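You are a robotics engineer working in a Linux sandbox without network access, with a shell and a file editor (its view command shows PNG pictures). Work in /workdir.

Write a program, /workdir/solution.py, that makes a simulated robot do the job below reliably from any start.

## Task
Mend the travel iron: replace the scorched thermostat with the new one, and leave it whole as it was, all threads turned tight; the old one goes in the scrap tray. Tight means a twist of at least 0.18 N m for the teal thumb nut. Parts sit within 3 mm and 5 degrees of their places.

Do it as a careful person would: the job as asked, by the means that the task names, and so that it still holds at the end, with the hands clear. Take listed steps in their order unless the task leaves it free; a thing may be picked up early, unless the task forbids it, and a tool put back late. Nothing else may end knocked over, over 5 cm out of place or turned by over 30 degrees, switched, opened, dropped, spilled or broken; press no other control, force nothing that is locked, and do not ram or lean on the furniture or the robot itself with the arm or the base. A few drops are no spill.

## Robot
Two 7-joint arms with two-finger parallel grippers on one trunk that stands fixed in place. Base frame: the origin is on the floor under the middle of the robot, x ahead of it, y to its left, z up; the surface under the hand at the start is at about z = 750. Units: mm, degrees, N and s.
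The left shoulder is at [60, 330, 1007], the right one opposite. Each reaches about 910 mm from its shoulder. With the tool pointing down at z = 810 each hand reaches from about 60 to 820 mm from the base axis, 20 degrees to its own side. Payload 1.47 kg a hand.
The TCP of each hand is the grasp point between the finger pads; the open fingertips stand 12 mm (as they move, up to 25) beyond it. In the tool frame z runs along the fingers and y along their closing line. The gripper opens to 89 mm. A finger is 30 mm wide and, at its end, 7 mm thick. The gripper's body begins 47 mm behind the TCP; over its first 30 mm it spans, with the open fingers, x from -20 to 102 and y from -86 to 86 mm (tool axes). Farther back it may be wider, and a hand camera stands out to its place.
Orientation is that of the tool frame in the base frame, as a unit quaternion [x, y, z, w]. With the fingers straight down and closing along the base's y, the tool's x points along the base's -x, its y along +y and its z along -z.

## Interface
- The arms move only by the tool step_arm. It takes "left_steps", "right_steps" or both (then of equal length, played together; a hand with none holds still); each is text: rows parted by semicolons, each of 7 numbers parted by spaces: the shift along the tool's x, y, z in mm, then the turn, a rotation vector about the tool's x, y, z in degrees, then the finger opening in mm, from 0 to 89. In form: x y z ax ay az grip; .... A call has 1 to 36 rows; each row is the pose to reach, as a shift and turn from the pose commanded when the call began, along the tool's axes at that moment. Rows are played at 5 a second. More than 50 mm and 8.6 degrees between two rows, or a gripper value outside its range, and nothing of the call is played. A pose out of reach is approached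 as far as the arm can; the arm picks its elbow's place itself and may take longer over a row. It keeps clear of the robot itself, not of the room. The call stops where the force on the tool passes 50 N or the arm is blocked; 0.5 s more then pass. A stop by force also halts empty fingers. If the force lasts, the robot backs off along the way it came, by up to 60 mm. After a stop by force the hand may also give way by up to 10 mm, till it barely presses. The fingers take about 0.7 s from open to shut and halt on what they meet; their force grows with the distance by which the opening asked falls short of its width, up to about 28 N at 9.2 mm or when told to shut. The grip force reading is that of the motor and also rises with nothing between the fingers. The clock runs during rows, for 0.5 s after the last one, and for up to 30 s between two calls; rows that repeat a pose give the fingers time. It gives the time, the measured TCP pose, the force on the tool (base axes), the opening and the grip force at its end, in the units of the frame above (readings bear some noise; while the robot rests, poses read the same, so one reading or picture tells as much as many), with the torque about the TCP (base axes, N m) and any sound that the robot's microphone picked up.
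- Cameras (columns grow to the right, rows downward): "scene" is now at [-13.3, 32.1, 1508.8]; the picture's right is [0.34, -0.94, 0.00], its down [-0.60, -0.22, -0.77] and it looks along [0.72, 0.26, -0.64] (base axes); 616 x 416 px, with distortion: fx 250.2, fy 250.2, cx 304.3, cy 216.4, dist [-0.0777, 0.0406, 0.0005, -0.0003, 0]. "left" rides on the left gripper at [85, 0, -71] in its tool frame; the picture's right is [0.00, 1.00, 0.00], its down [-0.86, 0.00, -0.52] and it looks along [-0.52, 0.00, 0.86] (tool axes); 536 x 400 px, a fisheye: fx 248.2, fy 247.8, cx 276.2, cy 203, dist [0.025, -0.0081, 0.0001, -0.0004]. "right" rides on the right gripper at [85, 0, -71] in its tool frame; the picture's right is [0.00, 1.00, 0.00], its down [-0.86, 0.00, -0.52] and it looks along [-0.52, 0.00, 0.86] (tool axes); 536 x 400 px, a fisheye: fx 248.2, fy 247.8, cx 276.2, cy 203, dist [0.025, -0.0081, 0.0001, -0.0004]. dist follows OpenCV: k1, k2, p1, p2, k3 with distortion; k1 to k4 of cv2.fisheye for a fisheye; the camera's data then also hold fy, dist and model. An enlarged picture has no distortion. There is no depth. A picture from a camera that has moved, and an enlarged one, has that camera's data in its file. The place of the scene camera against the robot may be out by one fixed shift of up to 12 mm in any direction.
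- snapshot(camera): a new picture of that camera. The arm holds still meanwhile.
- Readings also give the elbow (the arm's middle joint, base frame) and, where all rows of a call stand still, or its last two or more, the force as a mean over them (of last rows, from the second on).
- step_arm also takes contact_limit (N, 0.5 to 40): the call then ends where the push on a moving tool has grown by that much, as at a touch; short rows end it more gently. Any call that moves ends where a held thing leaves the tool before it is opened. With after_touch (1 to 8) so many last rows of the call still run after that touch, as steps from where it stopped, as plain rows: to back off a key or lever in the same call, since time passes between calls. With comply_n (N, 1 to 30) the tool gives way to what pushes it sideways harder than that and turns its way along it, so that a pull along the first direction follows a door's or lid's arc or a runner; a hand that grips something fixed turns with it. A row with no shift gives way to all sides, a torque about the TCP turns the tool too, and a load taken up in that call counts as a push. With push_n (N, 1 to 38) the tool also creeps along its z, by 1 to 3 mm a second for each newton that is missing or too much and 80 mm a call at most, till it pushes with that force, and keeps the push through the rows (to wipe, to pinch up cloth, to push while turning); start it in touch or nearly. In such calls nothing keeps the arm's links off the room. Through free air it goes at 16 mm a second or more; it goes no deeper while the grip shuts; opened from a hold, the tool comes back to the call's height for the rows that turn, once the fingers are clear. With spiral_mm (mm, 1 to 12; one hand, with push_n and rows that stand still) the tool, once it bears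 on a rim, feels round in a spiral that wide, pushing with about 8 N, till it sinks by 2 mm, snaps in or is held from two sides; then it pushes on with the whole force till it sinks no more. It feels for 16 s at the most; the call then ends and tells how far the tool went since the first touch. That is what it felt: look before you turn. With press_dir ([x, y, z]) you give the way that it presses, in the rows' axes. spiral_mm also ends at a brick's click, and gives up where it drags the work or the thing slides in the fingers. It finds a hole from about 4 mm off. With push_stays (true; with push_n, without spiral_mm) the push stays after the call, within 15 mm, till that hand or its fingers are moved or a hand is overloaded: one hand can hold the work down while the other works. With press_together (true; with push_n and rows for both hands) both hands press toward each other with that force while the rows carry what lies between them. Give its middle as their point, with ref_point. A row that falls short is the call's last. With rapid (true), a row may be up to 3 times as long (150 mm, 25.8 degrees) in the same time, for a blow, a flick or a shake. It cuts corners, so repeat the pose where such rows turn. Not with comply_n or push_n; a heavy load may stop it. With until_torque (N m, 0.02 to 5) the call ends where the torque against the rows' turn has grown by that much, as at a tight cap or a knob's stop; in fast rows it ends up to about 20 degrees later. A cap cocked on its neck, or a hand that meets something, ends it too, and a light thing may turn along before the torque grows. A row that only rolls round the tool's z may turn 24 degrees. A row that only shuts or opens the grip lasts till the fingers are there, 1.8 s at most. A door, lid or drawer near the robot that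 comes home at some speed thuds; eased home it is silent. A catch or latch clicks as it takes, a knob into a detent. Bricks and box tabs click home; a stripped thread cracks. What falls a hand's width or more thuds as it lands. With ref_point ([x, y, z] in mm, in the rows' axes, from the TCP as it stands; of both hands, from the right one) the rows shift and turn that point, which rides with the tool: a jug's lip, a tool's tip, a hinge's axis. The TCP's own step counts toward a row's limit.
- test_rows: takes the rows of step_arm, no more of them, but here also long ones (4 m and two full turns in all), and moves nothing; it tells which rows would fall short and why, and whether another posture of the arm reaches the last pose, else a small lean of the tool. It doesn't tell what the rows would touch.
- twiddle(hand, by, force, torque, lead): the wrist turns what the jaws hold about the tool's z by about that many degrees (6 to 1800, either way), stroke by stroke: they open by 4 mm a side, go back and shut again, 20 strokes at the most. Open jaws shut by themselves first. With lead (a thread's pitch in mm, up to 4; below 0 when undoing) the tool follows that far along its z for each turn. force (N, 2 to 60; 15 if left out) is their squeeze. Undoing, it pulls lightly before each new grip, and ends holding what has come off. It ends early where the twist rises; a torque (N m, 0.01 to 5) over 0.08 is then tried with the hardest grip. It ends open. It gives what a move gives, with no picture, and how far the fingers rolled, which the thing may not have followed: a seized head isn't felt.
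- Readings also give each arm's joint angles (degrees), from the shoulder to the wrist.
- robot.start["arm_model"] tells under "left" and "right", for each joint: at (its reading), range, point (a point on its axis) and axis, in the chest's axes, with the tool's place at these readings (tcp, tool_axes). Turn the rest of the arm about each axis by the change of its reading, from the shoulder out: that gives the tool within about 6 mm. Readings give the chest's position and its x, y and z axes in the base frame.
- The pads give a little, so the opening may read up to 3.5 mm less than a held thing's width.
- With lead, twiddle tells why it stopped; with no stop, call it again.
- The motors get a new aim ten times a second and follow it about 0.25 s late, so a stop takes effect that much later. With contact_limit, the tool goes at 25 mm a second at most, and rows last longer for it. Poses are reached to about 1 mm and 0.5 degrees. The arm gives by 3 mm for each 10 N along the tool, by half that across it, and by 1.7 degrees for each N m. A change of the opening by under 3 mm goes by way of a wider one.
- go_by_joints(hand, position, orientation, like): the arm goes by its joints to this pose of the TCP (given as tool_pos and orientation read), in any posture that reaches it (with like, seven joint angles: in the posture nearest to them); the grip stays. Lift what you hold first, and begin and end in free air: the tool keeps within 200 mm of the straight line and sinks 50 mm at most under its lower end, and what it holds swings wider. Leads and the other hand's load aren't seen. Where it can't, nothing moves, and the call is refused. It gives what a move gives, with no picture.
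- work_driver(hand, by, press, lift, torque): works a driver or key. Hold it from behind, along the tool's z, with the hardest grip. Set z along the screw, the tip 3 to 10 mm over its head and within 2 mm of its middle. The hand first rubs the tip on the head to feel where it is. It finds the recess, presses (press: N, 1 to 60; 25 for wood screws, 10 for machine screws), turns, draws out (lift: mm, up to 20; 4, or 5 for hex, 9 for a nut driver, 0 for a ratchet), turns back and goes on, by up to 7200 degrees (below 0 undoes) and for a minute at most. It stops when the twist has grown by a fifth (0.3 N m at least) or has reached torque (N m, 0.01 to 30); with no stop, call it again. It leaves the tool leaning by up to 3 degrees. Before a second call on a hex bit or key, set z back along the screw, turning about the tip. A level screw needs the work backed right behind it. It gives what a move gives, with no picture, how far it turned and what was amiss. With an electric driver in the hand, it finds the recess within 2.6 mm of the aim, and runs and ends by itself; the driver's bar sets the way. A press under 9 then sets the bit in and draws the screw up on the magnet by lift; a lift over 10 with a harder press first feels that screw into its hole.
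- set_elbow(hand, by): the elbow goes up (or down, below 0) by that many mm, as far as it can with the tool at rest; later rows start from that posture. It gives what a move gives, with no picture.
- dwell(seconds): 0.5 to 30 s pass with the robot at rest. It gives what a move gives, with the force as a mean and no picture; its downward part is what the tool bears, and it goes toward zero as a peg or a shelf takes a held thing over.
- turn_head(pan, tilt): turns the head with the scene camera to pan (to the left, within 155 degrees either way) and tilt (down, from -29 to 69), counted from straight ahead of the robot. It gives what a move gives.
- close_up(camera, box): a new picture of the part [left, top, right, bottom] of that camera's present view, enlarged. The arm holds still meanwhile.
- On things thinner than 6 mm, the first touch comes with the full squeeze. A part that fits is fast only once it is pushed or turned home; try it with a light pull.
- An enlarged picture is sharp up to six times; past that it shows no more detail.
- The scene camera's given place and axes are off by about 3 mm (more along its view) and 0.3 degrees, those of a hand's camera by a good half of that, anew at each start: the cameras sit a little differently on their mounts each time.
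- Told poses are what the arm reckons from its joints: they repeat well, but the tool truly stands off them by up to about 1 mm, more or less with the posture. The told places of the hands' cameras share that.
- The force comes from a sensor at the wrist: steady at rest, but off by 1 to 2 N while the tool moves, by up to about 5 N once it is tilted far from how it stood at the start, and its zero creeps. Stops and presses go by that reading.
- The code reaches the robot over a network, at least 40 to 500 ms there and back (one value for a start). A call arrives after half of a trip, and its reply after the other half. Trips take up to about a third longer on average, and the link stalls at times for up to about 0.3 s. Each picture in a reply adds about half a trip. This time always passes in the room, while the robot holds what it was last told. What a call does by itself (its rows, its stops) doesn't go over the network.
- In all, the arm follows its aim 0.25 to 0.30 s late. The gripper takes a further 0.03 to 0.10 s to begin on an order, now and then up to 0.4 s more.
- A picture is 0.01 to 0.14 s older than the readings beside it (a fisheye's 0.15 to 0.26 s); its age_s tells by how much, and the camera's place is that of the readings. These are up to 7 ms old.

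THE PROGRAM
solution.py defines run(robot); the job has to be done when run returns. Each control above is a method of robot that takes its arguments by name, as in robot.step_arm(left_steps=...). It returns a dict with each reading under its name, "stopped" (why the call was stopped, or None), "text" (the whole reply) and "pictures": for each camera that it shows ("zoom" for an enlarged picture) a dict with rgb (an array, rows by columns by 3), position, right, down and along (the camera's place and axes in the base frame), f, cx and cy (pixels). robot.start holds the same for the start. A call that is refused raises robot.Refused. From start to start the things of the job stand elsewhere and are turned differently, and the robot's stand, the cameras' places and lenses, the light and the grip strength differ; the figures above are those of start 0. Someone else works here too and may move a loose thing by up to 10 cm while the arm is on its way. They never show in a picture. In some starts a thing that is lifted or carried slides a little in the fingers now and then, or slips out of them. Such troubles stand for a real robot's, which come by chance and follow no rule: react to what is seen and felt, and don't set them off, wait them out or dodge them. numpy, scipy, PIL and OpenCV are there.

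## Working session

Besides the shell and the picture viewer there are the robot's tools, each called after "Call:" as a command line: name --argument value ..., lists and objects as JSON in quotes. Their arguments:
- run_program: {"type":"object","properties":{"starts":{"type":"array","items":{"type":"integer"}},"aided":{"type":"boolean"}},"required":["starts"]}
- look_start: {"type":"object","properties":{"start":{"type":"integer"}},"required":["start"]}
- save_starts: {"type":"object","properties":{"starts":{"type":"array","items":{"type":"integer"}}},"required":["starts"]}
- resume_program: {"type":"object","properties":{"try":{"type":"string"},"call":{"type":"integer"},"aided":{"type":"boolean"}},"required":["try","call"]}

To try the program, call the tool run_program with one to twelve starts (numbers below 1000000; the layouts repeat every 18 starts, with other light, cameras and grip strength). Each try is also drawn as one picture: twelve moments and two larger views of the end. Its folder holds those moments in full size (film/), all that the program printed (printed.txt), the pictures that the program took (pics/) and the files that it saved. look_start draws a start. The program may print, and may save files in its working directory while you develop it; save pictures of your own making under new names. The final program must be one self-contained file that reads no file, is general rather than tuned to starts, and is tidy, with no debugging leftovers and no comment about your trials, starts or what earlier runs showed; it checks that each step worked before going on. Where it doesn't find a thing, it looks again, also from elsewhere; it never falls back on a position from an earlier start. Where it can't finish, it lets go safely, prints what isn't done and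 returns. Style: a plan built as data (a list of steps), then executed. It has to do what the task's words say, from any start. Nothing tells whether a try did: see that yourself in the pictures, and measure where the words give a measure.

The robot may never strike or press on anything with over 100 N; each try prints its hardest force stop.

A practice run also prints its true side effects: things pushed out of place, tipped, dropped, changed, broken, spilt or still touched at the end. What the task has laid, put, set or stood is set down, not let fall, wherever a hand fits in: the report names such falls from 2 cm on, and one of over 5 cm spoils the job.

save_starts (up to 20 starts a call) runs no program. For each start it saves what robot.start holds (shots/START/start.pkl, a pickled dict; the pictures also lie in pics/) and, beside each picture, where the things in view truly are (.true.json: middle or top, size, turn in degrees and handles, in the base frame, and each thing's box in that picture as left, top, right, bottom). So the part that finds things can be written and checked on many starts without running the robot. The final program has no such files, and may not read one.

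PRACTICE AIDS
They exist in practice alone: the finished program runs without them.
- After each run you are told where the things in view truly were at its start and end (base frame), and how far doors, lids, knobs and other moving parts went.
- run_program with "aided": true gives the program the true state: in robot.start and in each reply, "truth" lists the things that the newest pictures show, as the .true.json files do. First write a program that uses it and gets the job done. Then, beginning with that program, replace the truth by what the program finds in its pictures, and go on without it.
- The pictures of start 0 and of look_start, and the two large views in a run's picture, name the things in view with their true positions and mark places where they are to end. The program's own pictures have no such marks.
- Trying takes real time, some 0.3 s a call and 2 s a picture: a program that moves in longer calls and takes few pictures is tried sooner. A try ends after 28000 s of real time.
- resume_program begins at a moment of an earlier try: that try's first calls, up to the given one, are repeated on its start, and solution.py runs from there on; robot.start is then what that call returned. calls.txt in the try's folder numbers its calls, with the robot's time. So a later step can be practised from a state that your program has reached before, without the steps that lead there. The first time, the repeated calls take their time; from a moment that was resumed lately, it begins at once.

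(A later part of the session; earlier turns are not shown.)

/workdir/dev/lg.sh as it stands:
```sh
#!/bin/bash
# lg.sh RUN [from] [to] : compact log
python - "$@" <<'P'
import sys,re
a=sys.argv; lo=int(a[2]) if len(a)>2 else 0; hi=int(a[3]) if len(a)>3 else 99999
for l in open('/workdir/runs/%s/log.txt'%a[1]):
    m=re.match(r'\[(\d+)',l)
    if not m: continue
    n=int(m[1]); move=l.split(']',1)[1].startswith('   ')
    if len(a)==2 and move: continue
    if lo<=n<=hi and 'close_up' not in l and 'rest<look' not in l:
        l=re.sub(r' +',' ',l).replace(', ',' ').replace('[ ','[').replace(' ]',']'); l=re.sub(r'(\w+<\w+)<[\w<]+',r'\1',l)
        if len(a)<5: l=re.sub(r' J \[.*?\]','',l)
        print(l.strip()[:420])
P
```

```bash
cd /workdir && for r in 0 17 6; do dev/lg.sh 012_start$r | grep "LOWER" | tail -n +7; done; dev/lg.sh 012_start6 380 400 | cut -c1-400; n=$(grep -m1 MISHAP runs/012_start9/log.txt | sed 's/\[\([0-9]*\).*/\1/'); dev/lg.sh 012_start9 $((n-3)) $((n+4)) J| cut -c1-250; grep ROUTE runs/012_start1/log.txt | tail -1; grep "grip<pick" runs/012_start1/log.txt | tail -1
```

```text
[254 512] LOWER new thermostat True off [-0.37 -0.2 1.41 0.05 -0.03 0.15] F [0.2 0.4 0.3]
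[280 551] LOWER skirt True off [-0.52 -0.4 0.39 -0.15 0.17 0.15] F [-0.9 0. 0.1]
[305 586] LOWER heat wheel True off [-0.21 -0.43 0.24 0.19 0.04 -0.12] F [-0.1 0.4 0.3]
[336 620] LOWER water tank False off [0.66 0.15 71.26 -0.23 0.12 0.16] F [-0.4 0.5 -0.4]
[339 623] LOWER water tank False off [0.57 0.4 61.11 -0.15 -0.45 0.16] F [-0.6 0.3 0.2]
[342 625] LOWER water tank False off [0.57 -0.19 61.26 0.11 -1.58 0.25] F [-0.4 0.2 -0.3]
[346 628] LOWER water tank False off [0.3 0.21 61.16 0.17 -0.24 0.32] F [-0.8 0.7 0.1]
[350 632] LOWER water tank False off [-0.23 -0.58 61.55 0.53 -0.4 0.88] F [-0.5 0.2 -0.3]
[354 635] LOWER water tank False off [-0.35 0.59 61.37 -0.04 0.01 0.07] F [-0.8 0.3 0.]
[358 638] LOWER water tank False off [-0.48 -0.32 61.53 -0.05 -0.17 0.13] F [-0.8 0.5 0.]
[360 643] LOWER water tank True off [2.12 -0.41 1.43 -0.2 -0.17 0.29] F [-0.4 0.1 0.6]
[385 678] LOWER handle True off [0.65 0.03 1.24 0. -0.23 0.16] F [-0.5 0.3 0.4]
[410 710] LOWER thumb nut True off [-0.23 -0.03 5.27 -0.04 -0.04 -0.04] F [0. 0.2 0.2]
[223 530] LOWER new thermostat True off [-0.13 0.16 1.87 0. 0.19 0.36] F [0. -0.3 0.1]
[250 569] LOWER new thermostat True off [-0.28 -0.31 1.02 0.18 0.12 -0.] F [-0.3 -0.2 0.6]
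[276 617] LOWER skirt True off [-0.64 -0.15 -0.4 0.28 0.23 0.28] F [-0.4 0.3 1.1]
[301 657] LOWER heat wheel True off [-0.36 -0.03 0.24 -0.21 0.2 -0.19] F [0.1 -0.2 0.6]
[342 721] LOWER water tank True off [-0.4 0.26 1.21 -0.05 0.02 0.15] F [0.1 -0.3 0.]
[369 765] LOWER handle True off [0.31 0.51 0.33 -0.07 -0.13 0.21] F [0. -0.2 0.3]
[394 803] LOWER thumb nut True off [-0.25 -0.27 5.43 -0.07 -0.03 -0.21] F [0.5 -0.3 0.9]
[241 580] LOWER new thermostat True off [-0.13 -0.07 1.12 -0.24 -0.11 -0.18] F [0. -0.3 0.3]
[268 625] LOWER skirt False off [2.42 0.17 64.38 0.05 -3.16 -0.32] F [0. -0.2 -0.9]
[269 631] LOWER skirt True off [0.78 -0.48 1.23 0.13 -2.59 -0.41] F [0.1 -0.1 0.4]
[294 673] LOWER heat wheel True off [-0.4 -0.62 0.38 0.05 -0.06 -0.11] F [0.2 -0.3 0.]
[324 721] LOWER water tank True off [0.16 -0.39 1.24 -0.07 0.04 -0.12] F [0.3 -0.6 -0.3]
[353 770] LOWER handle False off [0.66 -0.57 28.61 0.06 -0.31 -0.25] F [0.2 -0.3 -0.2]
[356 774] LOWER handle False off [0.2 -0.37 27.88 0.06 -0.17 -0.26] F [0.1 -0.6 -1.]
[358 779] LOWER handle True off [-0.09 0.13 0.88 0.06 -0.17 -0.26] F [0.1 -0.4 -0.1]
[385 822] LOWER thumb nut True off [0.14 0.25 5.59 0.03 -0.05 -0.26] F [0.5 -0.5 0.1]
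[380 815] go<travel l [643.2 134.6 911.7] yaw 90.2 lean 1.9 F [0.4 -0.4 -0.6] M [0.07 0.06 0.0] w 26.8 g 27.8
[382 816] FIT track<check_hold nut q 1.00 mid [643.32 135. 893.12] yaw 89.9 tilt 0.5 moved [-0.1 -0.04 0.11 0.07 0.76 0.] ERR [0.32 1. -1.88] yaw 88.0 tilt 2
[383 818] go<settle l [643.3 134.7 912.7] yaw 90.2 lean 2.4 F [0.5 -0.6 -0.8] M [0.11 0.08 -0.01] w 26.8 g 28.0
[384 819] rest<settle l [643.2 134.6 912.7] yaw 90.2 lean 2.4 F [0.4 -0.5 -0.7] M [0.07 0.05 -0.01] w 26.8 g 28.3
[384 819] HOVER off [-0.2 0.01 28.49 -0.06 0.03 -0.26] hold [-0.66 0.01 -27.27 0.02 2.38 -0.22]
[385 822] feel<lower l [643.0 134.9 889.8] yaw 90.2 lean 2.4 F [0.5 -0.5 0.1] M [0.08 0.09 -0.02] w 26.8 g 27.6 {'contact_limit': 3.5} STOP
[385 822] LOWER thumb nut True off [0.14 0.25 5.59 0.03 -0.05 -0.26] F [0.5 -0.5 0.1]
[386 850] twiddle<screw l [643.2 133.6 888.8] yaw 90.5 lean 2.7 F [0.5 -0.5 -0.4] M [0.09 0.07 -0.02] w 40.3 g 0.0 {'by': 360 'force': 30 'lead': 1.0 'torque': 0.3} ['fingers rolled: 360.0' 'strokes: 4']
[387 881] twiddle<screw l [643.0 133.8 888.5] yaw 90.3 lean 2.8 F [0.4 -0.2 -0.6] M [0.04 0.06 -0.01] w 40.0 g 0.1 {'by': 360 'force': 30 'lead': 1.0 'torque': 0.3} ['fingers rolled: 360.0' 'strokes: 4']
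[388 911] twiddle<screw l [642.9 134.6 887.9] yaw 90.3 lean 2.9 F [0.1 -0.2 -0.4] M [0.04 0.02 -0.01] w 38.7 g 0.0 {'by': 360 'force': 30 'lead': 1.0 'torque': 0.3} ['fingers rolled: 360.0' 'strokes: 4']
[389 942] twiddle<screw l [642.7 134.5 887.0] yaw 90.0 lean 2.7 F [0.1 -0.1 -0.4] M [0.02 0.02 0.0] w 38.7 g 0.0 {'by': 360 'force': 30 'lead': 1.0 'torque': 0.3} ['fingers rolled: 360.0' 'strokes: 4']
[390 971] twiddle<screw l [642.9 133.3 886.4] yaw 90.1 lean 3.1 F [0.2 0.0 -0.3] M [0.01 0.03 0.0] w 38.7 g 0.1 {'by': 360 'force': 30 'lead': 1.0 'torque': 0.3} ['fingers rolled: 360.0' 'strokes: 4']
[391 1001] twiddle<screw l [642.2 134.5 886.9] yaw 90.3 lean 3.3 F [0.3 -0.2 -0.3] M [0.04 0.05 0.0] w 38.7 g 0.0 {'by': 360 'force': 30 'lead': 1.0 'torque': 0.3} ['fingers rolled: 360.0' 'strokes: 4']
[392 1014] twiddle<screw l [642.7 134.6 887.1] yaw 65.4 lean 3.3 F [0.1 -0.2 -0.3] M [0.05 0.04 0.0] w 38.7 g 0.1 {'by': 360 'force': 30 'lead': 1.0 'torque': 0.3} STOP ['fingers rolled: 17.0' 'strokes: 2' 'stopped: the twist at the wrist rose to the torque asked for']
[393 1016] grip<release l [642.7 134.7 887.0] yaw 65.4 lean 3.3 F [0.2 -0.2 -0.4] M [0.04 0.05 0.01] w 52.8 g 0.0
[394 1017] go<release l [642.0 134.7 914.9] yaw 65.4 lean 3.2 F [0.1 -0.2 -0.3] M [0.05 0.05 0.0] w 52.8 g 0.1
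[395 1019] go<travel l [643.4 134.9 919.6] yaw 90.2 lean 0.3 F [0.0 -0.1 -0.4] M [0.03 0.01 0.0] w 52.8 g 0.0
[396 1020] grip<inspect l [642.8 135.0 918.2] yaw 90.2 lean 0.3 F [0.2 -0.2 -0.3] M [0.03 0.04 0.0] w 88.9 g 0.0
[398 1022] FIT track<measure_iron iron q 0.86 mid [643.06 105.43 812.43] yaw 91.0 tilt 0.0 moved [0.23 0.29 -0. -0. 0. 0.76] ERR [0.06 1.43 -0.57] yaw -89.0 tilt 0
[398 1022] STEP 13 take the hands away
[399 1026] go<travel l [429.3 660.1 1008.9] yaw 110.1 lean 0.4 F [-0.2 -0.4 -0.4] M [0.06 -0.01 0.0] w 88.9 g 0.1
[400 1028] raise_elbow<stand_aside l [430.2 660.4 1010.2] yaw 110.1 lean 0.1 F [0.1 -0.3 -0.5] M [0.05 0.03 0.0] w 88.9 g 0.1
[181 424] go<settle r [692.8 73.9 857.7] yaw -89.3 lean 14.9 F [0.0 0.2 0.2] M [-0.05 -0.01 0.01] w 36.0 g 0.2 J [24 72 20 27 -6 76 -60]
[182 425] rest<settle r [693.0 73.8 858.2] yaw -89.3 lean 15.0 F [0.0 0.2 0.2] M [-0.03 -0.02 0.0] w 36.0 g 0.1 J [24 71 20 27 -6 76 -60]
[183 428] feel<pick r [693.2 73.9 804.3] yaw -89.3 lean 15.0 F [0.0 0.2 0.0] M [-0.04 -0.02 0.01] w 36.0 g 0.0 J [22 71 20 36 -6 67 -61] {'contact_limit': 6}
[184 429] grip<pick r [693.3 73.8 803.9] yaw -89.3 lean 15.0 F [-0.1 0.6 0.2] M [-0.06 -0.11 0.0] w 29.7 g 27.6 J [22 71 20 36 -6 66 -61]
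[184 429] MISHAP ('the fingers did not shut on the scorched thermostat',)
[185 430] grip<recover r [693.4 73.9 804.0] yaw -89.3 lean 14.9 F [0.3 0.3 0.1] M [-0.05 0.03 0.01] w 43.9 g 0.1 J [22 71 20 36 -6 66 -61]
[186 435] feel<recover r [691.6 72.7 873.7] yaw -89.3 lean 14.9 F [0.1 0.5 -0.2] M [-0.07 0.0 0.0] w 43.9 g 0.2 J [24 70 18 26 -4 77 -61] {'contact_limit': 20}
[187 436] go<travel r [689.6 73.9 875.6] yaw -96.5 lean 14.3 F [0.2 0.4 -0.1] M [-0.06 0.02 0.02] w 43.9 g 0.0 J [26 72 16 21 -3 80 -53]
[187 436] MISHAP ('the right arm stopped on its way: out of reach',)
[346 634] ROUTE scorched thermostat left grip [ 6.39  0.   34.03  0.   15.    0.  ] to [762.34  -7.4  753.58   0.     0.   153.41] True cpu 0.1
[356 651]   grip<pick<bring<scrap l [742.1, 186.3, 803.9] yaw 89.8 lean 14.9 F [0.5, 0.3, 0.7] M [0.04, -0.03, -0.01] w 30.2 g 27.7 J [-3, 57, 18, 62, 0, 61, -83]   
```

```bash
cd /workdir && ls && wc -l src/*.py dev/* && cat src/a_geom.py src/b_shapes.py
```

```text
build.py
dev
pics
runs
shots
solution.py
src
start0
   196 src/a_geom.py
   135 src/b_shapes.py
   178 src/c_vision.py
   165 src/d_arm.py
   290 src/e_bench.py
   328 src/f_job.py
   106 dev/base.py
    25 dev/col.py
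    27 dev/e1.py
    26 dev/e2.py
    37 dev/e3.py
    39 dev/e4.py
    36 dev/e5.py
    15 dev/e6.py
    22 dev/e7.py
    23 dev/e8.py
     5 dev/fit0.pkl
     5 dev/fit1.pkl
     3 dev/fit2.pkl
    26 dev/fit2.py
    33 dev/fit3.py
    15 dev/lg.sh
    42 dev/models.py
    14 dev/mont.py
    22 dev/ortho.py
   119 dev/shapefit.py
    20 dev/t1.py
    22 dev/t2.py
    92 dev/trace.py
  2066 total
"""Mend the travel iron: swap the scorched thermostat for the new one.

The job is the list of steps in PLAN.  Things are located by fitting their
shapes to the edges in enlarged pictures, and each step checks its result.
Units are mm, degrees and N; a pose is a 4 x 4 matrix.
"""
import copy
import functools
import itertools
from dataclasses import dataclass

import cv2
import numpy as np
from scipy.spatial import ConvexHull
from scipy.spatial.transform import Rotation


class Trouble(Exception):
    """The job can't go on."""


class Mishap(Exception):
    """A move did not work out; it is worth looking again and trying anew."""


# ---------------------------------------------------------------- poses

def shift(x=0.0, y=0.0, z=0.0):
    pose = np.eye(4)
    pose[:3, 3] = x, y, z
    return pose


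def turn(x=0.0, y=0.0, z=0.0):
    """The pose of a rotation vector."""
    pose = np.eye(4)
    pose[:3, :3] = cv2.Rodrigues(np.radians([x, y, z]))[0]
    return pose


def nudge(six):
    return shift(*six[:3]) @ turn(*six[3:])


def six_of(pose):
    """The shift and the rotation vector of a pose."""
    return np.r_[pose[:3, 3], Rotation.from_matrix(pose[:3, :3]).as_rotvec(degrees=True)]


def inv(pose):
    return np.linalg.inv(pose)


def apply(pose, points):
    return np.asarray(points, float) @ pose[:3, :3].T + pose[:3, 3]


def norm(vectors):
    return np.linalg.norm(vectors, axis=-1)


def angle(a, b):
    return np.degrees(np.arctan2(norm(np.cross(a, b)), np.dot(a, b)))


def heading(vector):
    return np.degrees(np.arctan2(vector[1], vector[0]))


def wrap(degrees, period=360.0):
    return (degrees + period / 2) % period - period / 2


def swing(a, b):
    """The least turn that takes direction a to direction b."""
    axis = np.cross(a, b)
    if norm(axis) < 1e-9:
        axis = np.cross(a, np.roll(a, 1) * (1, -1, 1))
    return turn(*(axis / norm(axis) * angle(a, b)))


def about(point, motion):
    """The same turn, about a point."""
    return shift(*point) @ motion @ shift(*-np.asarray(point, float))


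def raised(pose, by):
    return shift(z=by) @ pose


UP = np.array([0.0, 0.0, 1.0])
DOWNWARD = np.diag([-1.0, 1.0, -1.0, 1.0])  # fingers down, closing along y


# ---------------------------------------------------------------- shapes

def oval(a, b=None, x=0.0, y=0.0, power=2.0, sides=24):
    """Outline of a circle, an ellipse or (power over 2) a squarish ellipse."""
    t = np.arange(sides) * 2 * np.pi / sides
    unit = np.c_[np.cos(t), np.sin(t)].round(9)
    return np.sign(unit) * np.abs(unit) ** (2 / power) * (a, b or a) + (x, y)


def oblong(a, b, x=0.0, y=0.0, corner=0.0):
    """Outline of a rectangle with half sides a and b."""
    points = []
    for k, (sx, sy) in enumerate([(1, 1), (-1, 1), (-1, -1), (1, -1)]):
        for t in np.radians(90 * k + np.array([0, 30, 60, 90] if corner else [0])):
            points.append((x + sx * (a - corner) + corner * np.cos(t),
                           y + sy * (b - corner) + corner * np.sin(t)))
    return np.array(points)


def boat(xs, half_widths):
    """Outline that is symmetric about the x axis."""
    side = np.c_[xs, half_widths]
    return np.r_[side, side[::-1] * (1, -1)]


def level(outline, *heights):
    return np.vstack([np.c_[outline, np.full(len(outline), z)] for z in heights])


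def block(xs, ys, zs):
    return np.array(list(itertools.product(xs, ys, zs)), float)


class Shape:
    """Convex solids and the marks on them, with points sampled along all edges."""

    def __init__(self, solids, marks=(), spacing=2.0):
        self.solids, self.marks = list(solids), list(marks)
        self.corners = np.vstack(self.solids)
        self.middle = (self.corners.min(0) + self.corners.max(0)) / 2
        self.radius = norm(self.corners - self.middle).max()
        edges, planes = [], []
        for solid in self.solids:
            hull = ConvexHull(solid)
            planes.append(np.unique(hull.equations.round(5), axis=0))
            for face, neighbours in enumerate(hull.neighbors):
                for k, other in enumerate(neighbours):
                    n, m = hull.equations[[face, other], :3]
                    if face < other and n @ m < 0.99999:
                        edges.append((*solid[np.delete(hull.simplices[face], k)], n, m))
        for mark in self.marks:
            edges += [(a, b, UP, -UP) for a, b in zip(mark, np.roll(mark, 1, 0))]
        self.planes = np.vstack(planes)
        self.first_planes = np.cumsum([0] + [len(p) for p in planes[:-1]])
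        a, b, n, m = np.array(edges).transpose(1, 0, 2)
        lengths = norm(b - a)
        counts = np.ceil(lengths / spacing).astype(int)
        edge = np.repeat(np.arange(len(a)), counts)
        part = np.concatenate([(np.arange(c) + 0.5) / c for c in counts])
        self.points = a[edge] + (b - a)[edge] * part[:, None]
        self.tangents = ((b - a) / lengths[:, None])[edge]
        self.normals = np.stack([n[edge], m[edge]])
        self.weights = (lengths / counts / spacing)[edge]
        skin = np.r_[self.corners, self.points]
        self.skin = skin[np.unique((skin / 6).round(), axis=0, return_index=True)[1]]

    def depth(self, points):
        """How far each point lies inside (below 0: at least that far outside)."""
        beyond = points @ self.planes[:, :3].T + self.planes[:, 3]
        return -np.maximum.reduceat(beyond, self.first_planes, axis=1).min(1)

    def hides(self, eye, points, margin):
        """Whether the shape, grown by margin, lies between the eye and each point."""
        start = self.planes[:, :3] @ eye + self.planes[:, 3] - margin
        rate = (points - eye) @ self.planes[:, :3].T + 1e-12
        crossing = -start / rate
        enter = np.maximum.reduceat(np.where(rate < 0, crossing, 0), self.first_planes, axis=1)
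        leave = np.minimum.reduceat(np.where(rate > 0, crossing, 1), self.first_planes, axis=1)
        return (enter < np.minimum(leave, 1)).any(1)

    def outline(self, eye):
        """Indices of the edge points that the eye sees as outline or mark."""
        facing = (self.normals * (eye - self.points)).sum(2) > 0
        index = np.flatnonzero(facing[0] != facing[1])
        return index[~self.hides(eye, self.points[index], -0.05)]


def gap(a, pose_a, b, pose_b):
    """About how far two shapes are apart (below 0: how deep in each other)."""
    b_in_a = inv(pose_a) @ pose_b
    least = -a.depth(apply(b_in_a, [b.middle]))[0] - b.radius
    if least > 30:
        return least
    return -max(a.depth(apply(b_in_a, b.skin)).max(), b.depth(apply(inv(b_in_a), a.skin)).max())


def joined(*placed, spacing=2.5):
    """One shape made of (shape, pose) pairs."""
    return Shape([apply(pose, s) for shape, pose in placed for s in shape.solids],
                 [apply(pose, m) for shape, pose in placed for m in shape.marks], spacing)




# ---------------------------------------------------------------- the things
# The iron's frame lies on the table under the soleplate's middle, x toward the nose.
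# A part's frame lies in its underside, on the axis of its stud or spindle.

def iron_outline(rear, nose, half_widths, corner=1.5):
    xs = [rear, rear + corner, -60, -35, -10, 15, 40, 62, nose - 3, nose]
    return boat(xs, [half_widths[0] - corner, *half_widths, 1])


def pin(x, foot, top, point):
    return np.r_[level(oval(3, x=x, sides=12), foot, top - point),
                 level(oval(1.7, x=x, sides=12), top)]


def hole(radius, x, z):
    return level(oval(radius, x=x, sides=16), z)


def plate_shape():
    buttons = [level(oval(5.7, x=x, y=side * y, sides=16), 7.7, 12.9)
               for x, y in [(50.6, 31.7), (-51.5, 52.9), (-96.9, 20.2)] for side in (1, -1)]
    screws = [level(oval(3.8, x=x, y=y, sides=12), 8.2) for x, y in oblong(108.3, 57.2, 3)]
    return Shape([level(oblong(119.5, 67.8, 3), 0, 7.7), *buttons], screws, 3.0)


def soleplate_shape():
    sole = iron_outline(-89.6, 89.5, [41.5, 44.8, 45.3, 42.2, 36.6, 28.2, 19.0, 5.1])
    heater = iron_outline(-80.6, 73.6, [33.2, 35.5, 36.0, 32.8, 26.8, 18.2, 8.2, 3.7], 2.5)
    return Shape([level(sole, 8, 13.1), level(heater, 13.1, 20), level(oblong(21.1, 15.4, -22), 20, 25.8),
                  pin(30, 20, 119, 1.5), pin(-72, 20, 59.6, 3)])


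def thermostat_shape():
    body = np.r_[level(oblong(17, 11, corner=1.2), 0.5, 19.7), level(oblong(16.3, 10.3), 0, 20.4)]
    return Shape([body, pin(0, 20.4, 39.1, 3)], [level(oblong(3.1, 8.1, x), 20.7) for x in (11, -11)], 1.5)


def skirt_shape():
    hem = iron_outline(-88.8, 88.2, [40.8, 44.2, 44.6, 41.5, 35.7, 27.4, 17.9, 5.2])
    waist = iron_outline(-87.4, 80.8, [25.1, 26.4, 26.7, 24.6, 21.0, 15.7, 9.0, 2.7])
    deck = (waist + (10, 0)) * (0.9885, 0.966) - (10, 0)
    return Shape([np.r_[level(hem, 0, 14.7), level(waist, 21.6)], np.r_[level(waist, 21.6, 34.3), level(deck, 35.2)]],
                 [hole(3.4, 30, 35.2), hole(3.9, -22, 35.2), hole(3.4, -72, 35.2)])


def wheel_shape():
    return Shape([level(oval(18.1, sides=32), 0, 14)], [hole(3.5, 0, 14)], 1.5)


def tank_shape():
    wall = boat([-24.9, -23.9, -21.9, 0, 15, 30, 45.1, 47.6], [19.4, 21.2, 21.9, 17.3, 13.4, 8.9, 3.4, 0.8])
    lid = boat([-22.1, -21.1, -20.5, 0, 15, 30, 42.2, 44.7], [18.0, 18.4, 19.1, 14.4, 10.6, 6.1, 1.7, 0.2])
    return Shape([np.r_[level(wall, 0, 26.4), level(lid, 31.9)]], [hole(3.6, 0, 31.9)], 1.5)


def handle_shape():
    boss = np.r_[level(oval(18.1, 15.3, power=2.3), 32), level(oval(17.5, 14.8, power=2.3), 56.7),
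                 level(oval(15.2, 12.5, power=2.3), 60)]
    leg = np.r_[level(oval(14.2, 16.0, -102.2, power=2.3), 0), level(oval(13.1, 15.2, -102.3, power=2.3), 49.2),
                level(oval(9.8, 12.1, -101.1, power=2.3), 60)]
    bar = np.roll(level(oblong(12.5, 8.4, 0, 51.5, corner=5.9), -98, -6), 1, axis=1)
    return Shape([boss, leg, bar], [hole(3.4, 0, 60), level(oblong(29.2, 7, -54.9), 60.5)])


def nut_shape():
    return Shape([np.r_[level(oval(13.65), 0, 15.9), level(oval(12.1), 17.4)]], spacing=1.5)


def tray_shape():
    return Shape([np.r_[level(oblong(53.1, 37.7, corner=7.6), 0),
                        level(oblong(54.5, 39.6, corner=9.2), 4.5, 23.6)]], spacing=3.0)


def tray_walls():
    return Shape([level(oblong(1.5, 40, x), 0, 25) for x in (53.5, -53.5)]
                 + [level(oblong(55, 1.5, 0, y), 0, 25) for y in (38.5, -38.5)], spacing=5.0)


# Ranges of redness, blueness and lightness (logarithms), against the table's wood.
WOOD = (-0.12, 0.14), (-0.3, 0.15), (-0.9, 0.6)
TEAL = (-3.0, -0.45), (0.15, 1.0), (-1.5, 0.5)
BLUE = (-0.65, -0.24), (0.2, 0.8), (-0.5, 0.8)
WHITE = (-0.24, 0.03), (0.15, 0.7), (-0.3, 1.2)
GREY = (-0.3, -0.03), (0.2, 0.8), (-1.5, -0.2)
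BROWN = (0.04, 0.4), (-0.3, 0.35), (-2.0, -0.45)
RED = (0.42, 3.0), (-0.3, 0.7), (-2.0, 0.2)


@dataclass(eq=False)
class Grip:
    pose: np.ndarray  # of the tool, in the part's frame
    width: float
    exact: bool = True  # good for fitting the part into the iron


@dataclass(eq=False)
class Thing:
    name: str
    shape: Shape
    colour: tuple
    period: int = 360  # it looks the same after this turn; 0 if it is round
    seat: np.ndarray = None  # its pose in the iron
    lift: float = 0.0  # how far over its seat it is clear of the pins
    grips: tuple = ()
    slant: float = 0.0  # how far its nose dips on the table
    walls: Shape = None  # if it is hollow


def from_above(x, z, width):
    return [Grip(shift(x, 0, z) @ turn(z=yaw) @ DOWNWARD, width) for yaw in (0, 180)]


def all_round(z, width):
    return [Grip(shift(z=z) @ turn(z=yaw) @ DOWNWARD, width) for yaw in range(0, 360, 30)]


def thermostat_grips():
    return [Grip(shift(z=8.3 + abs(lean) / 8) @ turn(z=yaw) @ turn(y=lean) @ shift(z=24.7) @ DOWNWARD,
                 34 if yaw % 180 else 22, exact=lean == yaw % 180 == 0)
            for yaw in (0, 90, 180, 270) for lean in (0, 15, -15, 30, -30, 45, -45)]


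PLATE = Thing("iron's stand", plate_shape(), GREY)
TRAY = Thing("scrap tray", tray_shape(), RED, 180, walls=tray_walls())
SOLE = Thing("soleplate", soleplate_shape(), GREY, seat=np.eye(4))
OLD = Thing("scorched thermostat", thermostat_shape(), BROWN, 180, shift(-22, 0, 20), 55, thermostat_grips())
NEW = Thing("new thermostat", OLD.shape, WHITE, 180, OLD.seat, OLD.lift, OLD.grips)
SKIRT = Thing("skirt", skirt_shape(), TEAL, 360, shift(0, 0, 13), 116, from_above(-14, 45, 54.3))
WHEEL = Thing("heat wheel", wheel_shape(), GREY, 0, shift(-22, 0, 48), 40, all_round(27, 33))
TANK = Thing("water tank", tank_shape(), BLUE, 360, shift(30, 0, 48), 83, from_above(-12, 32, 43.2))
HANDLE = Thing("handle", handle_shape(), WHITE, 360, shift(30, 0, 48), 52, from_above(-52, 64, 25), slant=17)
NUT = Thing("thumb nut", nut_shape(), TEAL, 0, shift(30, 0, 108), 28, all_round(27, 26.7))
TRAY_FLOOR = 4.0
```

```bash
cd /workdir && cat src/c_vision.py src/d_arm.py
```

```text
# ---------------------------------------------------------------- pictures

class View:
    """An enlarged picture, its camera's pose and the (shape, pose) pairs in its way."""

    def __init__(self, picture, camera, blockers=()):
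        self.rgb = picture["rgb"]
        self.f = picture["f"]
        self.centre = np.array([picture["cx"], picture["cy"]])
        self.size = np.array(self.rgb.shape[1::-1])
        self.camera = camera
        self.blockers = list(blockers)
        smooth = cv2.GaussianBlur(self.rgb.astype(np.float32), (0, 0), 0.9)
        self.smooth = smooth * (120 / np.percentile(smooth[..., 1], 75))
        r, g, b = np.moveaxis(self.smooth, 2, 0)
        self.tones = np.dstack([(r + g + b) / 3, 1.5 * (r - g), 1.5 * (g - b)])

    def coloured(self, colour):
        """Mask of the pixels within a range of redness, blueness and lightness against the wood's."""
        r, g, b = np.log(np.moveaxis(self.smooth, 2, 0) + 4)
        hues = np.dstack([r - g, b - g, g])
        wooden = (abs(r - g - 0.15) < 0.3) & (b - g < -0.2) & (g > 3.9)
        if not wooden.any():
            return wooden
        hues -= np.median(hues[wooden], axis=0)
        low, high = np.transpose(colour)
        return ((hues > low) & (hues < high)).all(2)

    def silhouette(self, shape, pose):
        mask = np.zeros(self.rgb.shape[:2], np.uint8)
        for solid in shape.solids:
            corners = self.pixels(inv(self.camera) @ pose, solid).clip(-9999, 9999)
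            cv2.fillConvexPoly(mask, cv2.convexHull(corners.round().astype(np.int32)), 1)
        return mask

    def ground(self, pixels, z):
        """The points at height z that these pixels show."""
        rays = np.insert((pixels - self.centre) / self.f, 2, 1, axis=-1) @ self.camera[:3, :3].T
        return self.camera[:3, 3] + rays * (z - self.camera[2, 3]) / np.minimum(rays[..., 2:], -0.01)

    def pixels(self, seen, points):
        """Pixels of points given in a frame whose pose in the camera's frame is seen."""
        p = apply(seen, points)
        return self.f * p[..., :2] / np.maximum(p[..., 2:], 1) + self.centre

    def inside(self, pixels, border=3):
        return ((pixels >= border) & (pixels < self.size - 1 - border)).all(-1)

    def unhidden(self, points):
        """Which of these points (base frame) no blocker hides."""
        free = np.ones(len(points), bool)
        for shape, pose in self.blockers:
            back = inv(pose)
            free[free] = ~shape.hides(apply(back, self.camera[:3, 3]), apply(back, points[free]), 0.7)
        return free

    def contour(self, shape, seen):
        """The visible edge points of a shape: their indices, pixels and normals."""
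        index = shape.outline(inv(seen)[:3, 3])
        index = index[self.inside(self.pixels(seen, shape.points[index]))]
        index = index[self.unhidden(apply(self.camera @ seen, shape.points[index]))]
        at = self.pixels(seen, shape.points[index])
        along = self.pixels(seen, shape.points[index] + 0.1 * shape.tangents[index]) - at
        return index, at, along[:, ::-1] * (1, -1) / (norm(along)[:, None] + 1e-9)

    def edges(self, at, normals, span):
        """For each pixel, the offset along its normal and the clarity of the likeliest edge."""
        reach = int(2 * span) + 3
        steps = np.arange(-reach, reach + 1)
        line = at[:, None] + steps[:, None] * normals[:, None]
        aside = normals[:, None, ::-1] * (1, -1)
        profile = sum(sample(self.tones, line + k * aside) for k in (-1.5, 0, 1.5)) / 3
        slope = norm(profile[:, 2:] - profile[:, :-2]) / 2
        before, here, after = slope[:, :-2], slope[:, 1:-1], slope[:, 2:]
        steps = steps[2:-2]
        peaks = here * ((here >= before) & (here > after))
        best = (peaks / (peaks + 12) * np.exp(-0.5 * (steps / span) ** 2)).argmax(1)
        a, b, c, peak = (v[np.arange(len(at)), best] for v in (before, here, after, peaks))
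        offsets = steps[best] + np.clip(0.5 * (c - a) / np.maximum(2 * b - a - c, 1e-6), -1, 1)
        return offsets, np.clip((peak - 1.0) / 3.0, 0, 1)


def sample(image, pixels):
    return cv2.remap(image, pixels.astype(np.float32), None, cv2.INTER_LINEAR,
                     borderMode=cv2.BORDER_REPLICATE)


def align(sights, sigma, span):
    """Find the numbers x that lay outlines on the edges in the pictures.

    sights(x) lists (view, shape, pose in that camera's frame); x is expected within
    sigma of zero, and the edges within span mm.  Gives x and the share that fits.
    """
    sigma = np.maximum(sigma, 1e-4)
    x, fitting = np.zeros(len(sigma)), 0.0
    for width in np.r_[np.geomspace(span, 0.5, 6), 0.5, 0.5]:
        matrix, vector = np.diag(sigma ** -2.0), -x / sigma ** 2
        varied = [sights(x + 0.01 * step) for step in np.eye(len(x))]
        good = total = 0.0
        for k, (view, shape, seen) in enumerate(sights(x)):
            index, at, normals = view.contour(shape, seen)
            if len(index) < 6:
                continue
            scale = view.f / max(np.median(apply(seen, shape.points[index])[:, 2]), 30)
            offsets, clarity = view.edges(at, normals, max(width * scale, 1.5))
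            slopes = np.stack([((view.pixels(v[k][2], shape.points[index]) - at) * normals).sum(1)
                               for v in varied], 1) / 0.01
            trust = clarity / (1 + (offsets / max(0.8 * width * scale, 1.2)) ** 2) ** 2
            weights = shape.weights[index] * trust / max(0.3 * scale, 0.8) ** 2
            matrix = matrix + slopes.T @ (slopes * weights[:, None])
            vector = vector + slopes.T @ (offsets * weights)
            good += shape.weights[index] @ (np.minimum(2 * clarity, 1) * (abs(offsets) < max(0.6 * scale, 1.3)))
            total += shape.weights[index].sum()
        x = x + np.linalg.solve(matrix, vector)
        fitting = good / max(total, 8.0)
    return x, fitting


def fit(views, shape, pose, sigma, span=2.0, axes=None):
    """Refine a pose; sigma is its doubt along and about the given axes (else the base's)."""
    frame = np.eye(4) if axes is None else axes.copy()
    frame[:3, 3] = apply(pose, shape.middle)
    local = inv(frame) @ pose
    cameras = [inv(view.camera) @ frame for view in views]
    x, fitting = align(lambda x: [(v, shape, c @ nudge(x) @ local) for v, c in zip(views, cameras)],
                       np.array(sigma, float), span)
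    return frame @ nudge(x) @ local, fitting




def blobs(view, shape, colour, pose):
    """Where patches of a colour lie that are about as large as the shape in this pose."""
    mask = view.coloured(colour).astype(np.uint8)
    for other in view.blockers:
        mask[cv2.dilate(view.silhouette(*other), np.ones((5, 5))) > 0] = 0
    mask = cv2.morphologyEx(mask, cv2.MORPH_CLOSE, np.ones((3, 3)))
    _, _, stats, middles = cv2.connectedComponentsWithStats(mask)
    points = view.ground(middles[1:], apply(pose, shape.middle)[2])
    disc = np.pi * (shape.radius * view.f / norm(points - view.camera[:3, 3])) ** 2
    mismatch = abs(np.log(stats[1:, cv2.CC_STAT_AREA] / (0.3 * disc)))
    return [points[k] for k in np.argsort(mismatch) if mismatch[k] < 2.0]


def search(view, shape, poses, reach):
    """Slide each pose level by up to reach mm to where it matches the edges; best first."""
    middle = apply(inv(view.camera) @ poses[0], shape.middle)
    cell = max(0.04 * shape.radius, 1.2)
    shrink = min(middle[2] / (view.f * cell), 1.0)
    tones = cv2.resize(view.tones, None, fx=shrink, fy=shrink, interpolation=cv2.INTER_AREA)
    down, right = np.gradient(tones, axis=(0, 1))
    slopes = [norm(right * np.cos(t) + down * np.sin(t)) for t in np.arange(12) * np.pi / 12]
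    r = int(reach * shrink * view.f / middle[2]) + 1
    maps = []
    for across, along in zip(slopes, np.roll(slopes, 6, 0)):
        edge = np.maximum(across - 1.5 * along - 1.0, 0)
        maps.append(np.pad(cv2.GaussianBlur(edge / (edge + 5), (0, 0), 0.8), r + 1))
    matches = []
    for pose in poses:
        seen = inv(view.camera) @ pose
        index, at, normals = view.contour(shape, seen)
        score = np.zeros((2 * r + 1, 2 * r + 1), np.float32)
        directions = np.round(np.arctan2(normals[:, 1], normals[:, 0]) * 12 / np.pi).astype(int) % 12
        for (u, v), k, weight in zip((at * shrink).astype(int) + 1, directions, shape.weights[index]):
            score += weight * maps[k][v:v + 2 * r + 1, u:u + 2 * r + 1]
        _, best, _, where = cv2.minMaxLoc(score)
        start = apply(pose, shape.middle)
        end = view.ground(view.pixels(seen, shape.middle) + (np.array(where) - r) / shrink, start[2])
        matches.append((best / (shape.weights[index].sum() + 15), shift(*end - start) @ pose))
    return [pose for _, pose in sorted(matches, key=lambda match: -match[0])]


def track(view, shape, pose, variants, reach, sigma, axes=None):
    """Fit a shape near a pose; where that fits badly, also near the variants of that pose."""
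    results = [fit([view], shape, pose, sigma, 2.5, axes)]
    if results[0][1] < 0.85:
        results += [fit([view], shape, guess, sigma, 2.5, axes) for guess in search(view, shape, variants, reach)[:4]]
    return max(results, key=lambda result: result[1])


# ---------------------------------------------------------------- the arms

MOUNT = shift(85, 0, -71) @ turn(y=-31.2) @ turn(z=90)  # a hand's camera in its tool frame
FINGER = Shape([block([-15.2, 15.2], [0, 7.15], [-30, -0.9]),
                block([-15, 15], [7.15, 10.2], [-30, -18.6])], spacing=1.5)


def fingertip(opening):
    """How far the fingertips stand beyond the TCP."""
    return np.sqrt(55 ** 2 - (opening / 2 - 9) ** 2) - 30.3


@functools.lru_cache(maxsize=None)
def hand_shape(opening, whole=True):
    """Fingers and gripper body; if whole, also the camera and the wrist."""
    half, tip = opening / 2, fingertip(opening)
    finger = block([-15, 15], [half, half + 10], [tip - 50, tip])
    links = np.r_[block([-20, 20], [half + 3, half + 20], [tip - 32]),
                  block([-20, 20], [8, 55 + 0.7 * half], [-50, -77])]
    solids = [block([-20, 34], [-50, 50], [-90, -44]), finger, finger * (1, -1, 1), links, links * (1, -1, 1)]
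    if whole:
        solids += [block([20, 105], [-25, 25], [-150, -55]), level(oval(40, 64, sides=12), -150, -77),
                   level(oval(48, sides=12), -290, -150)]
    return Shape(solids, spacing=8.0)


def span_box(camera, lens, points, margin):
    """The box in a camera's picture that holds these points, with margin degrees to spare."""
    x, y, z = apply(inv(camera), points).T
    off_axis = np.hypot(x, y) + 1e-9
    if lens["model"] == "fisheye":
        radius = np.arctan2(off_axis, z)
    else:
        radius = np.minimum(off_axis / np.maximum(z, 1), 1.5)
    radius *= 1 + lens["dist"][0] * radius ** 2 + lens["dist"][1] * radius ** 4
    pixels = lens["f"] * (np.array([x, y]) * radius / off_axis).T + (lens["cx"], lens["cy"])
    size = np.array(lens["rgb"].shape[1::-1])
    half = np.minimum(np.maximum(np.ptp(pixels, axis=0) / 2 + lens["f"] * np.radians(margin), size / 12), size / 2)
    middle = np.clip((pixels.min(0) + pixels.max(0)) / 2, half, size - half)
    return [int(v) for v in np.r_[middle - half, middle + half]]


class Arm:
    """One arm with its gripper and camera."""

    def __init__(self, robot, name):
        self.robot, self.name = robot, name
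        self.side = 1 if name == "left" else -1
        self.shoulder = np.array([60, 330 * self.side, 1007])
        self.aside = shift(430, 660 * self.side, 1010) @ turn(z=110 * self.side) @ DOWNWARD
        self.lens = robot.start["pictures"][name]
        self.mount, self.calibrated = MOUNT, False
        self.load = self.hold = None  # the thing held and its pose in the tool frame
        self.read(robot.start)
        self.aim, self.opening = self.pose, min(self.width, 89)

    def read(self, reply):
        self.pose = shift(*reply[self.name + "_tool_pos"])
        self.pose[:3, :3] = Rotation.from_quat(reply[self.name + "_orientation"]).as_matrix()
        self.width = reply[self.name + "_width"]
        self.force = np.array(reply[self.name + "_wrist_force"])
        self.torque = np.array(reply[self.name + "_moment"])
        self.roll = self.side * reply[self.name + "_joint angles"][6]
        return reply

    def reckon(self, share):
        """Rows count from the commanded pose: move the notion of it toward the reading."""
        error = six_of(inv(self.aim) @ self.pose)
        self.aim = self.aim @ nudge(np.r_[error[:3] * share, error[3:] * (norm(error[3:]) > 0.4)])

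    def bearing(self, pose):
        return heading(pose[:3, 3] - self.shoulder)

    def roll_at(self, pose):
        """About where the last joint stands in this pose."""
        return wrap(heading((swing(pose[:3, 2], -UP) @ pose)[:3, 0]) - self.bearing(pose))

    def spare_reach(self, pose):
        """How much farther the arm could stretch in this pose."""
        x, y, z = apply(inv(pose), self.shoulder)
        return 647 - np.hypot(np.hypot(x, y) - 76, z + 247)

    def raise_elbow(self):
        """Go aside, into the posture that reaches farthest."""
        like = [-self.side * self.bearing(self.aside), 10, 0, 105, 0, 65, self.side * self.roll_at(self.aside)]
        self.read(self.robot.go_by_joints(
            hand=self.name, position=self.aside[:3, 3].tolist(), like=[float(v) for v in like],
            orientation=Rotation.from_matrix(self.aside[:3, :3]).as_quat().tolist()))
        self.aim = self.aside

    def between(self, start, end, stride):
        """Poses along the straight way, turning the way that the last joint allows."""
        lean = swing(start[:3, 2], end[:3, 2])
        twist = -six_of(inv(lean @ start) @ end)[5]
        roll = self.roll + twist - wrap(self.bearing(end) - self.bearing(start))
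        if abs(twist) > 20:
            twist += wrap(roll) - roll
        way, lean = end[:3, 3] - start[:3, 3], six_of(lean)[3:]
        count = int(max(norm(way) / stride, np.hypot(twist, norm(lean)) / 7)) + 1
        return [shift(*way * t) @ about(start[:3, 3], turn(*lean * t)) @ start @ turn(z=-twist * t)
                for t in np.arange(1, count + 1) / count]

    def play(self, poses, **options):
        """Play poses as rows; gives why that stopped early, or None."""
        for first in range(0, len(poses), 20):
            rows = [np.r_[six_of(inv(self.aim) @ pose), self.opening] for pose in poses[first:first + 20]]
            text = "; ".join(" ".join(f"{v:.2f}" for v in row) for row in rows)
            reply = self.read(self.robot.step_arm(**{self.name + "_steps": text}, **options))
            if reply["stopped"] or "out of reach" in reply["text"]:
                self.reckon(1.0)
                return reply["stopped"] or "out of reach"
            self.aim = self.aim @ nudge(rows[-1][:6])
        return None

    def go(self, target, stride=30):
        stopped = self.play(self.between(self.aim, target, stride))
        if stopped:
            raise Mishap(f"the {self.name} arm stopped on its way: {stopped}")

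    def feel(self, target, limit):
        """Creep toward the target; tells whether it met something."""
        return bool(self.play(self.between(self.aim, target, 4), contact_limit=limit))

    def rest(self):
        self.play([self.aim])
        if norm(self.force) < 5:
            self.reckon(np.clip(norm(self.aim[:3, 3] - self.pose[:3, 3]) - 0.2, 0.2, 1))

    def settle(self, target):
        """Go there as exactly as the arm can."""
        for _ in range(3):
            self.go(target, 10)
            self.rest()
            if norm(self.pose[:3, 3] - target[:3, 3]) < 0.7:
                break

    def grip(self, opening):
        self.opening = min(opening, 89)
        self.play([self.aim])

    def twiddle(self, **how):
        reply = self.read(self.robot.twiddle(hand=self.name, **how))
        self.reckon(1.0)
        self.opening = 0 if reply[self.name + "_grasp_force"] > 5 else self.width
        return reply

    def look(self, points, margin, blockers):
        """An enlarged picture of these points."""
        self.rest()
        camera = self.pose @ self.mount
        reply = self.robot.close_up(camera=self.name, box=span_box(camera, self.lens, points, margin))
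        return View(reply["pictures"]["zoom"], camera, [(hand_shape(round(self.width), False), self.pose), *blockers])

    def finger_sights(self):
        """Pictures of both fingers at several openings: (view, finger's pose in the tool frame)."""
        sights = []
        for opening in (20, 50, 89):
            self.grip(opening)
            tip = fingertip(self.width)
            view = self.look(apply(self.pose, block([-15, 15], [-55, 55], [tip - 25, tip])), 4, [])
            view.blockers = [(Shape([block([-16, 16], [-70, 70], [-50, tip - 26])], spacing=50), self.pose)]
            sights += [(view, turn(z=yaw) @ shift(0, self.width / 2, tip)) for yaw in (0, 180)]
        return sights
```

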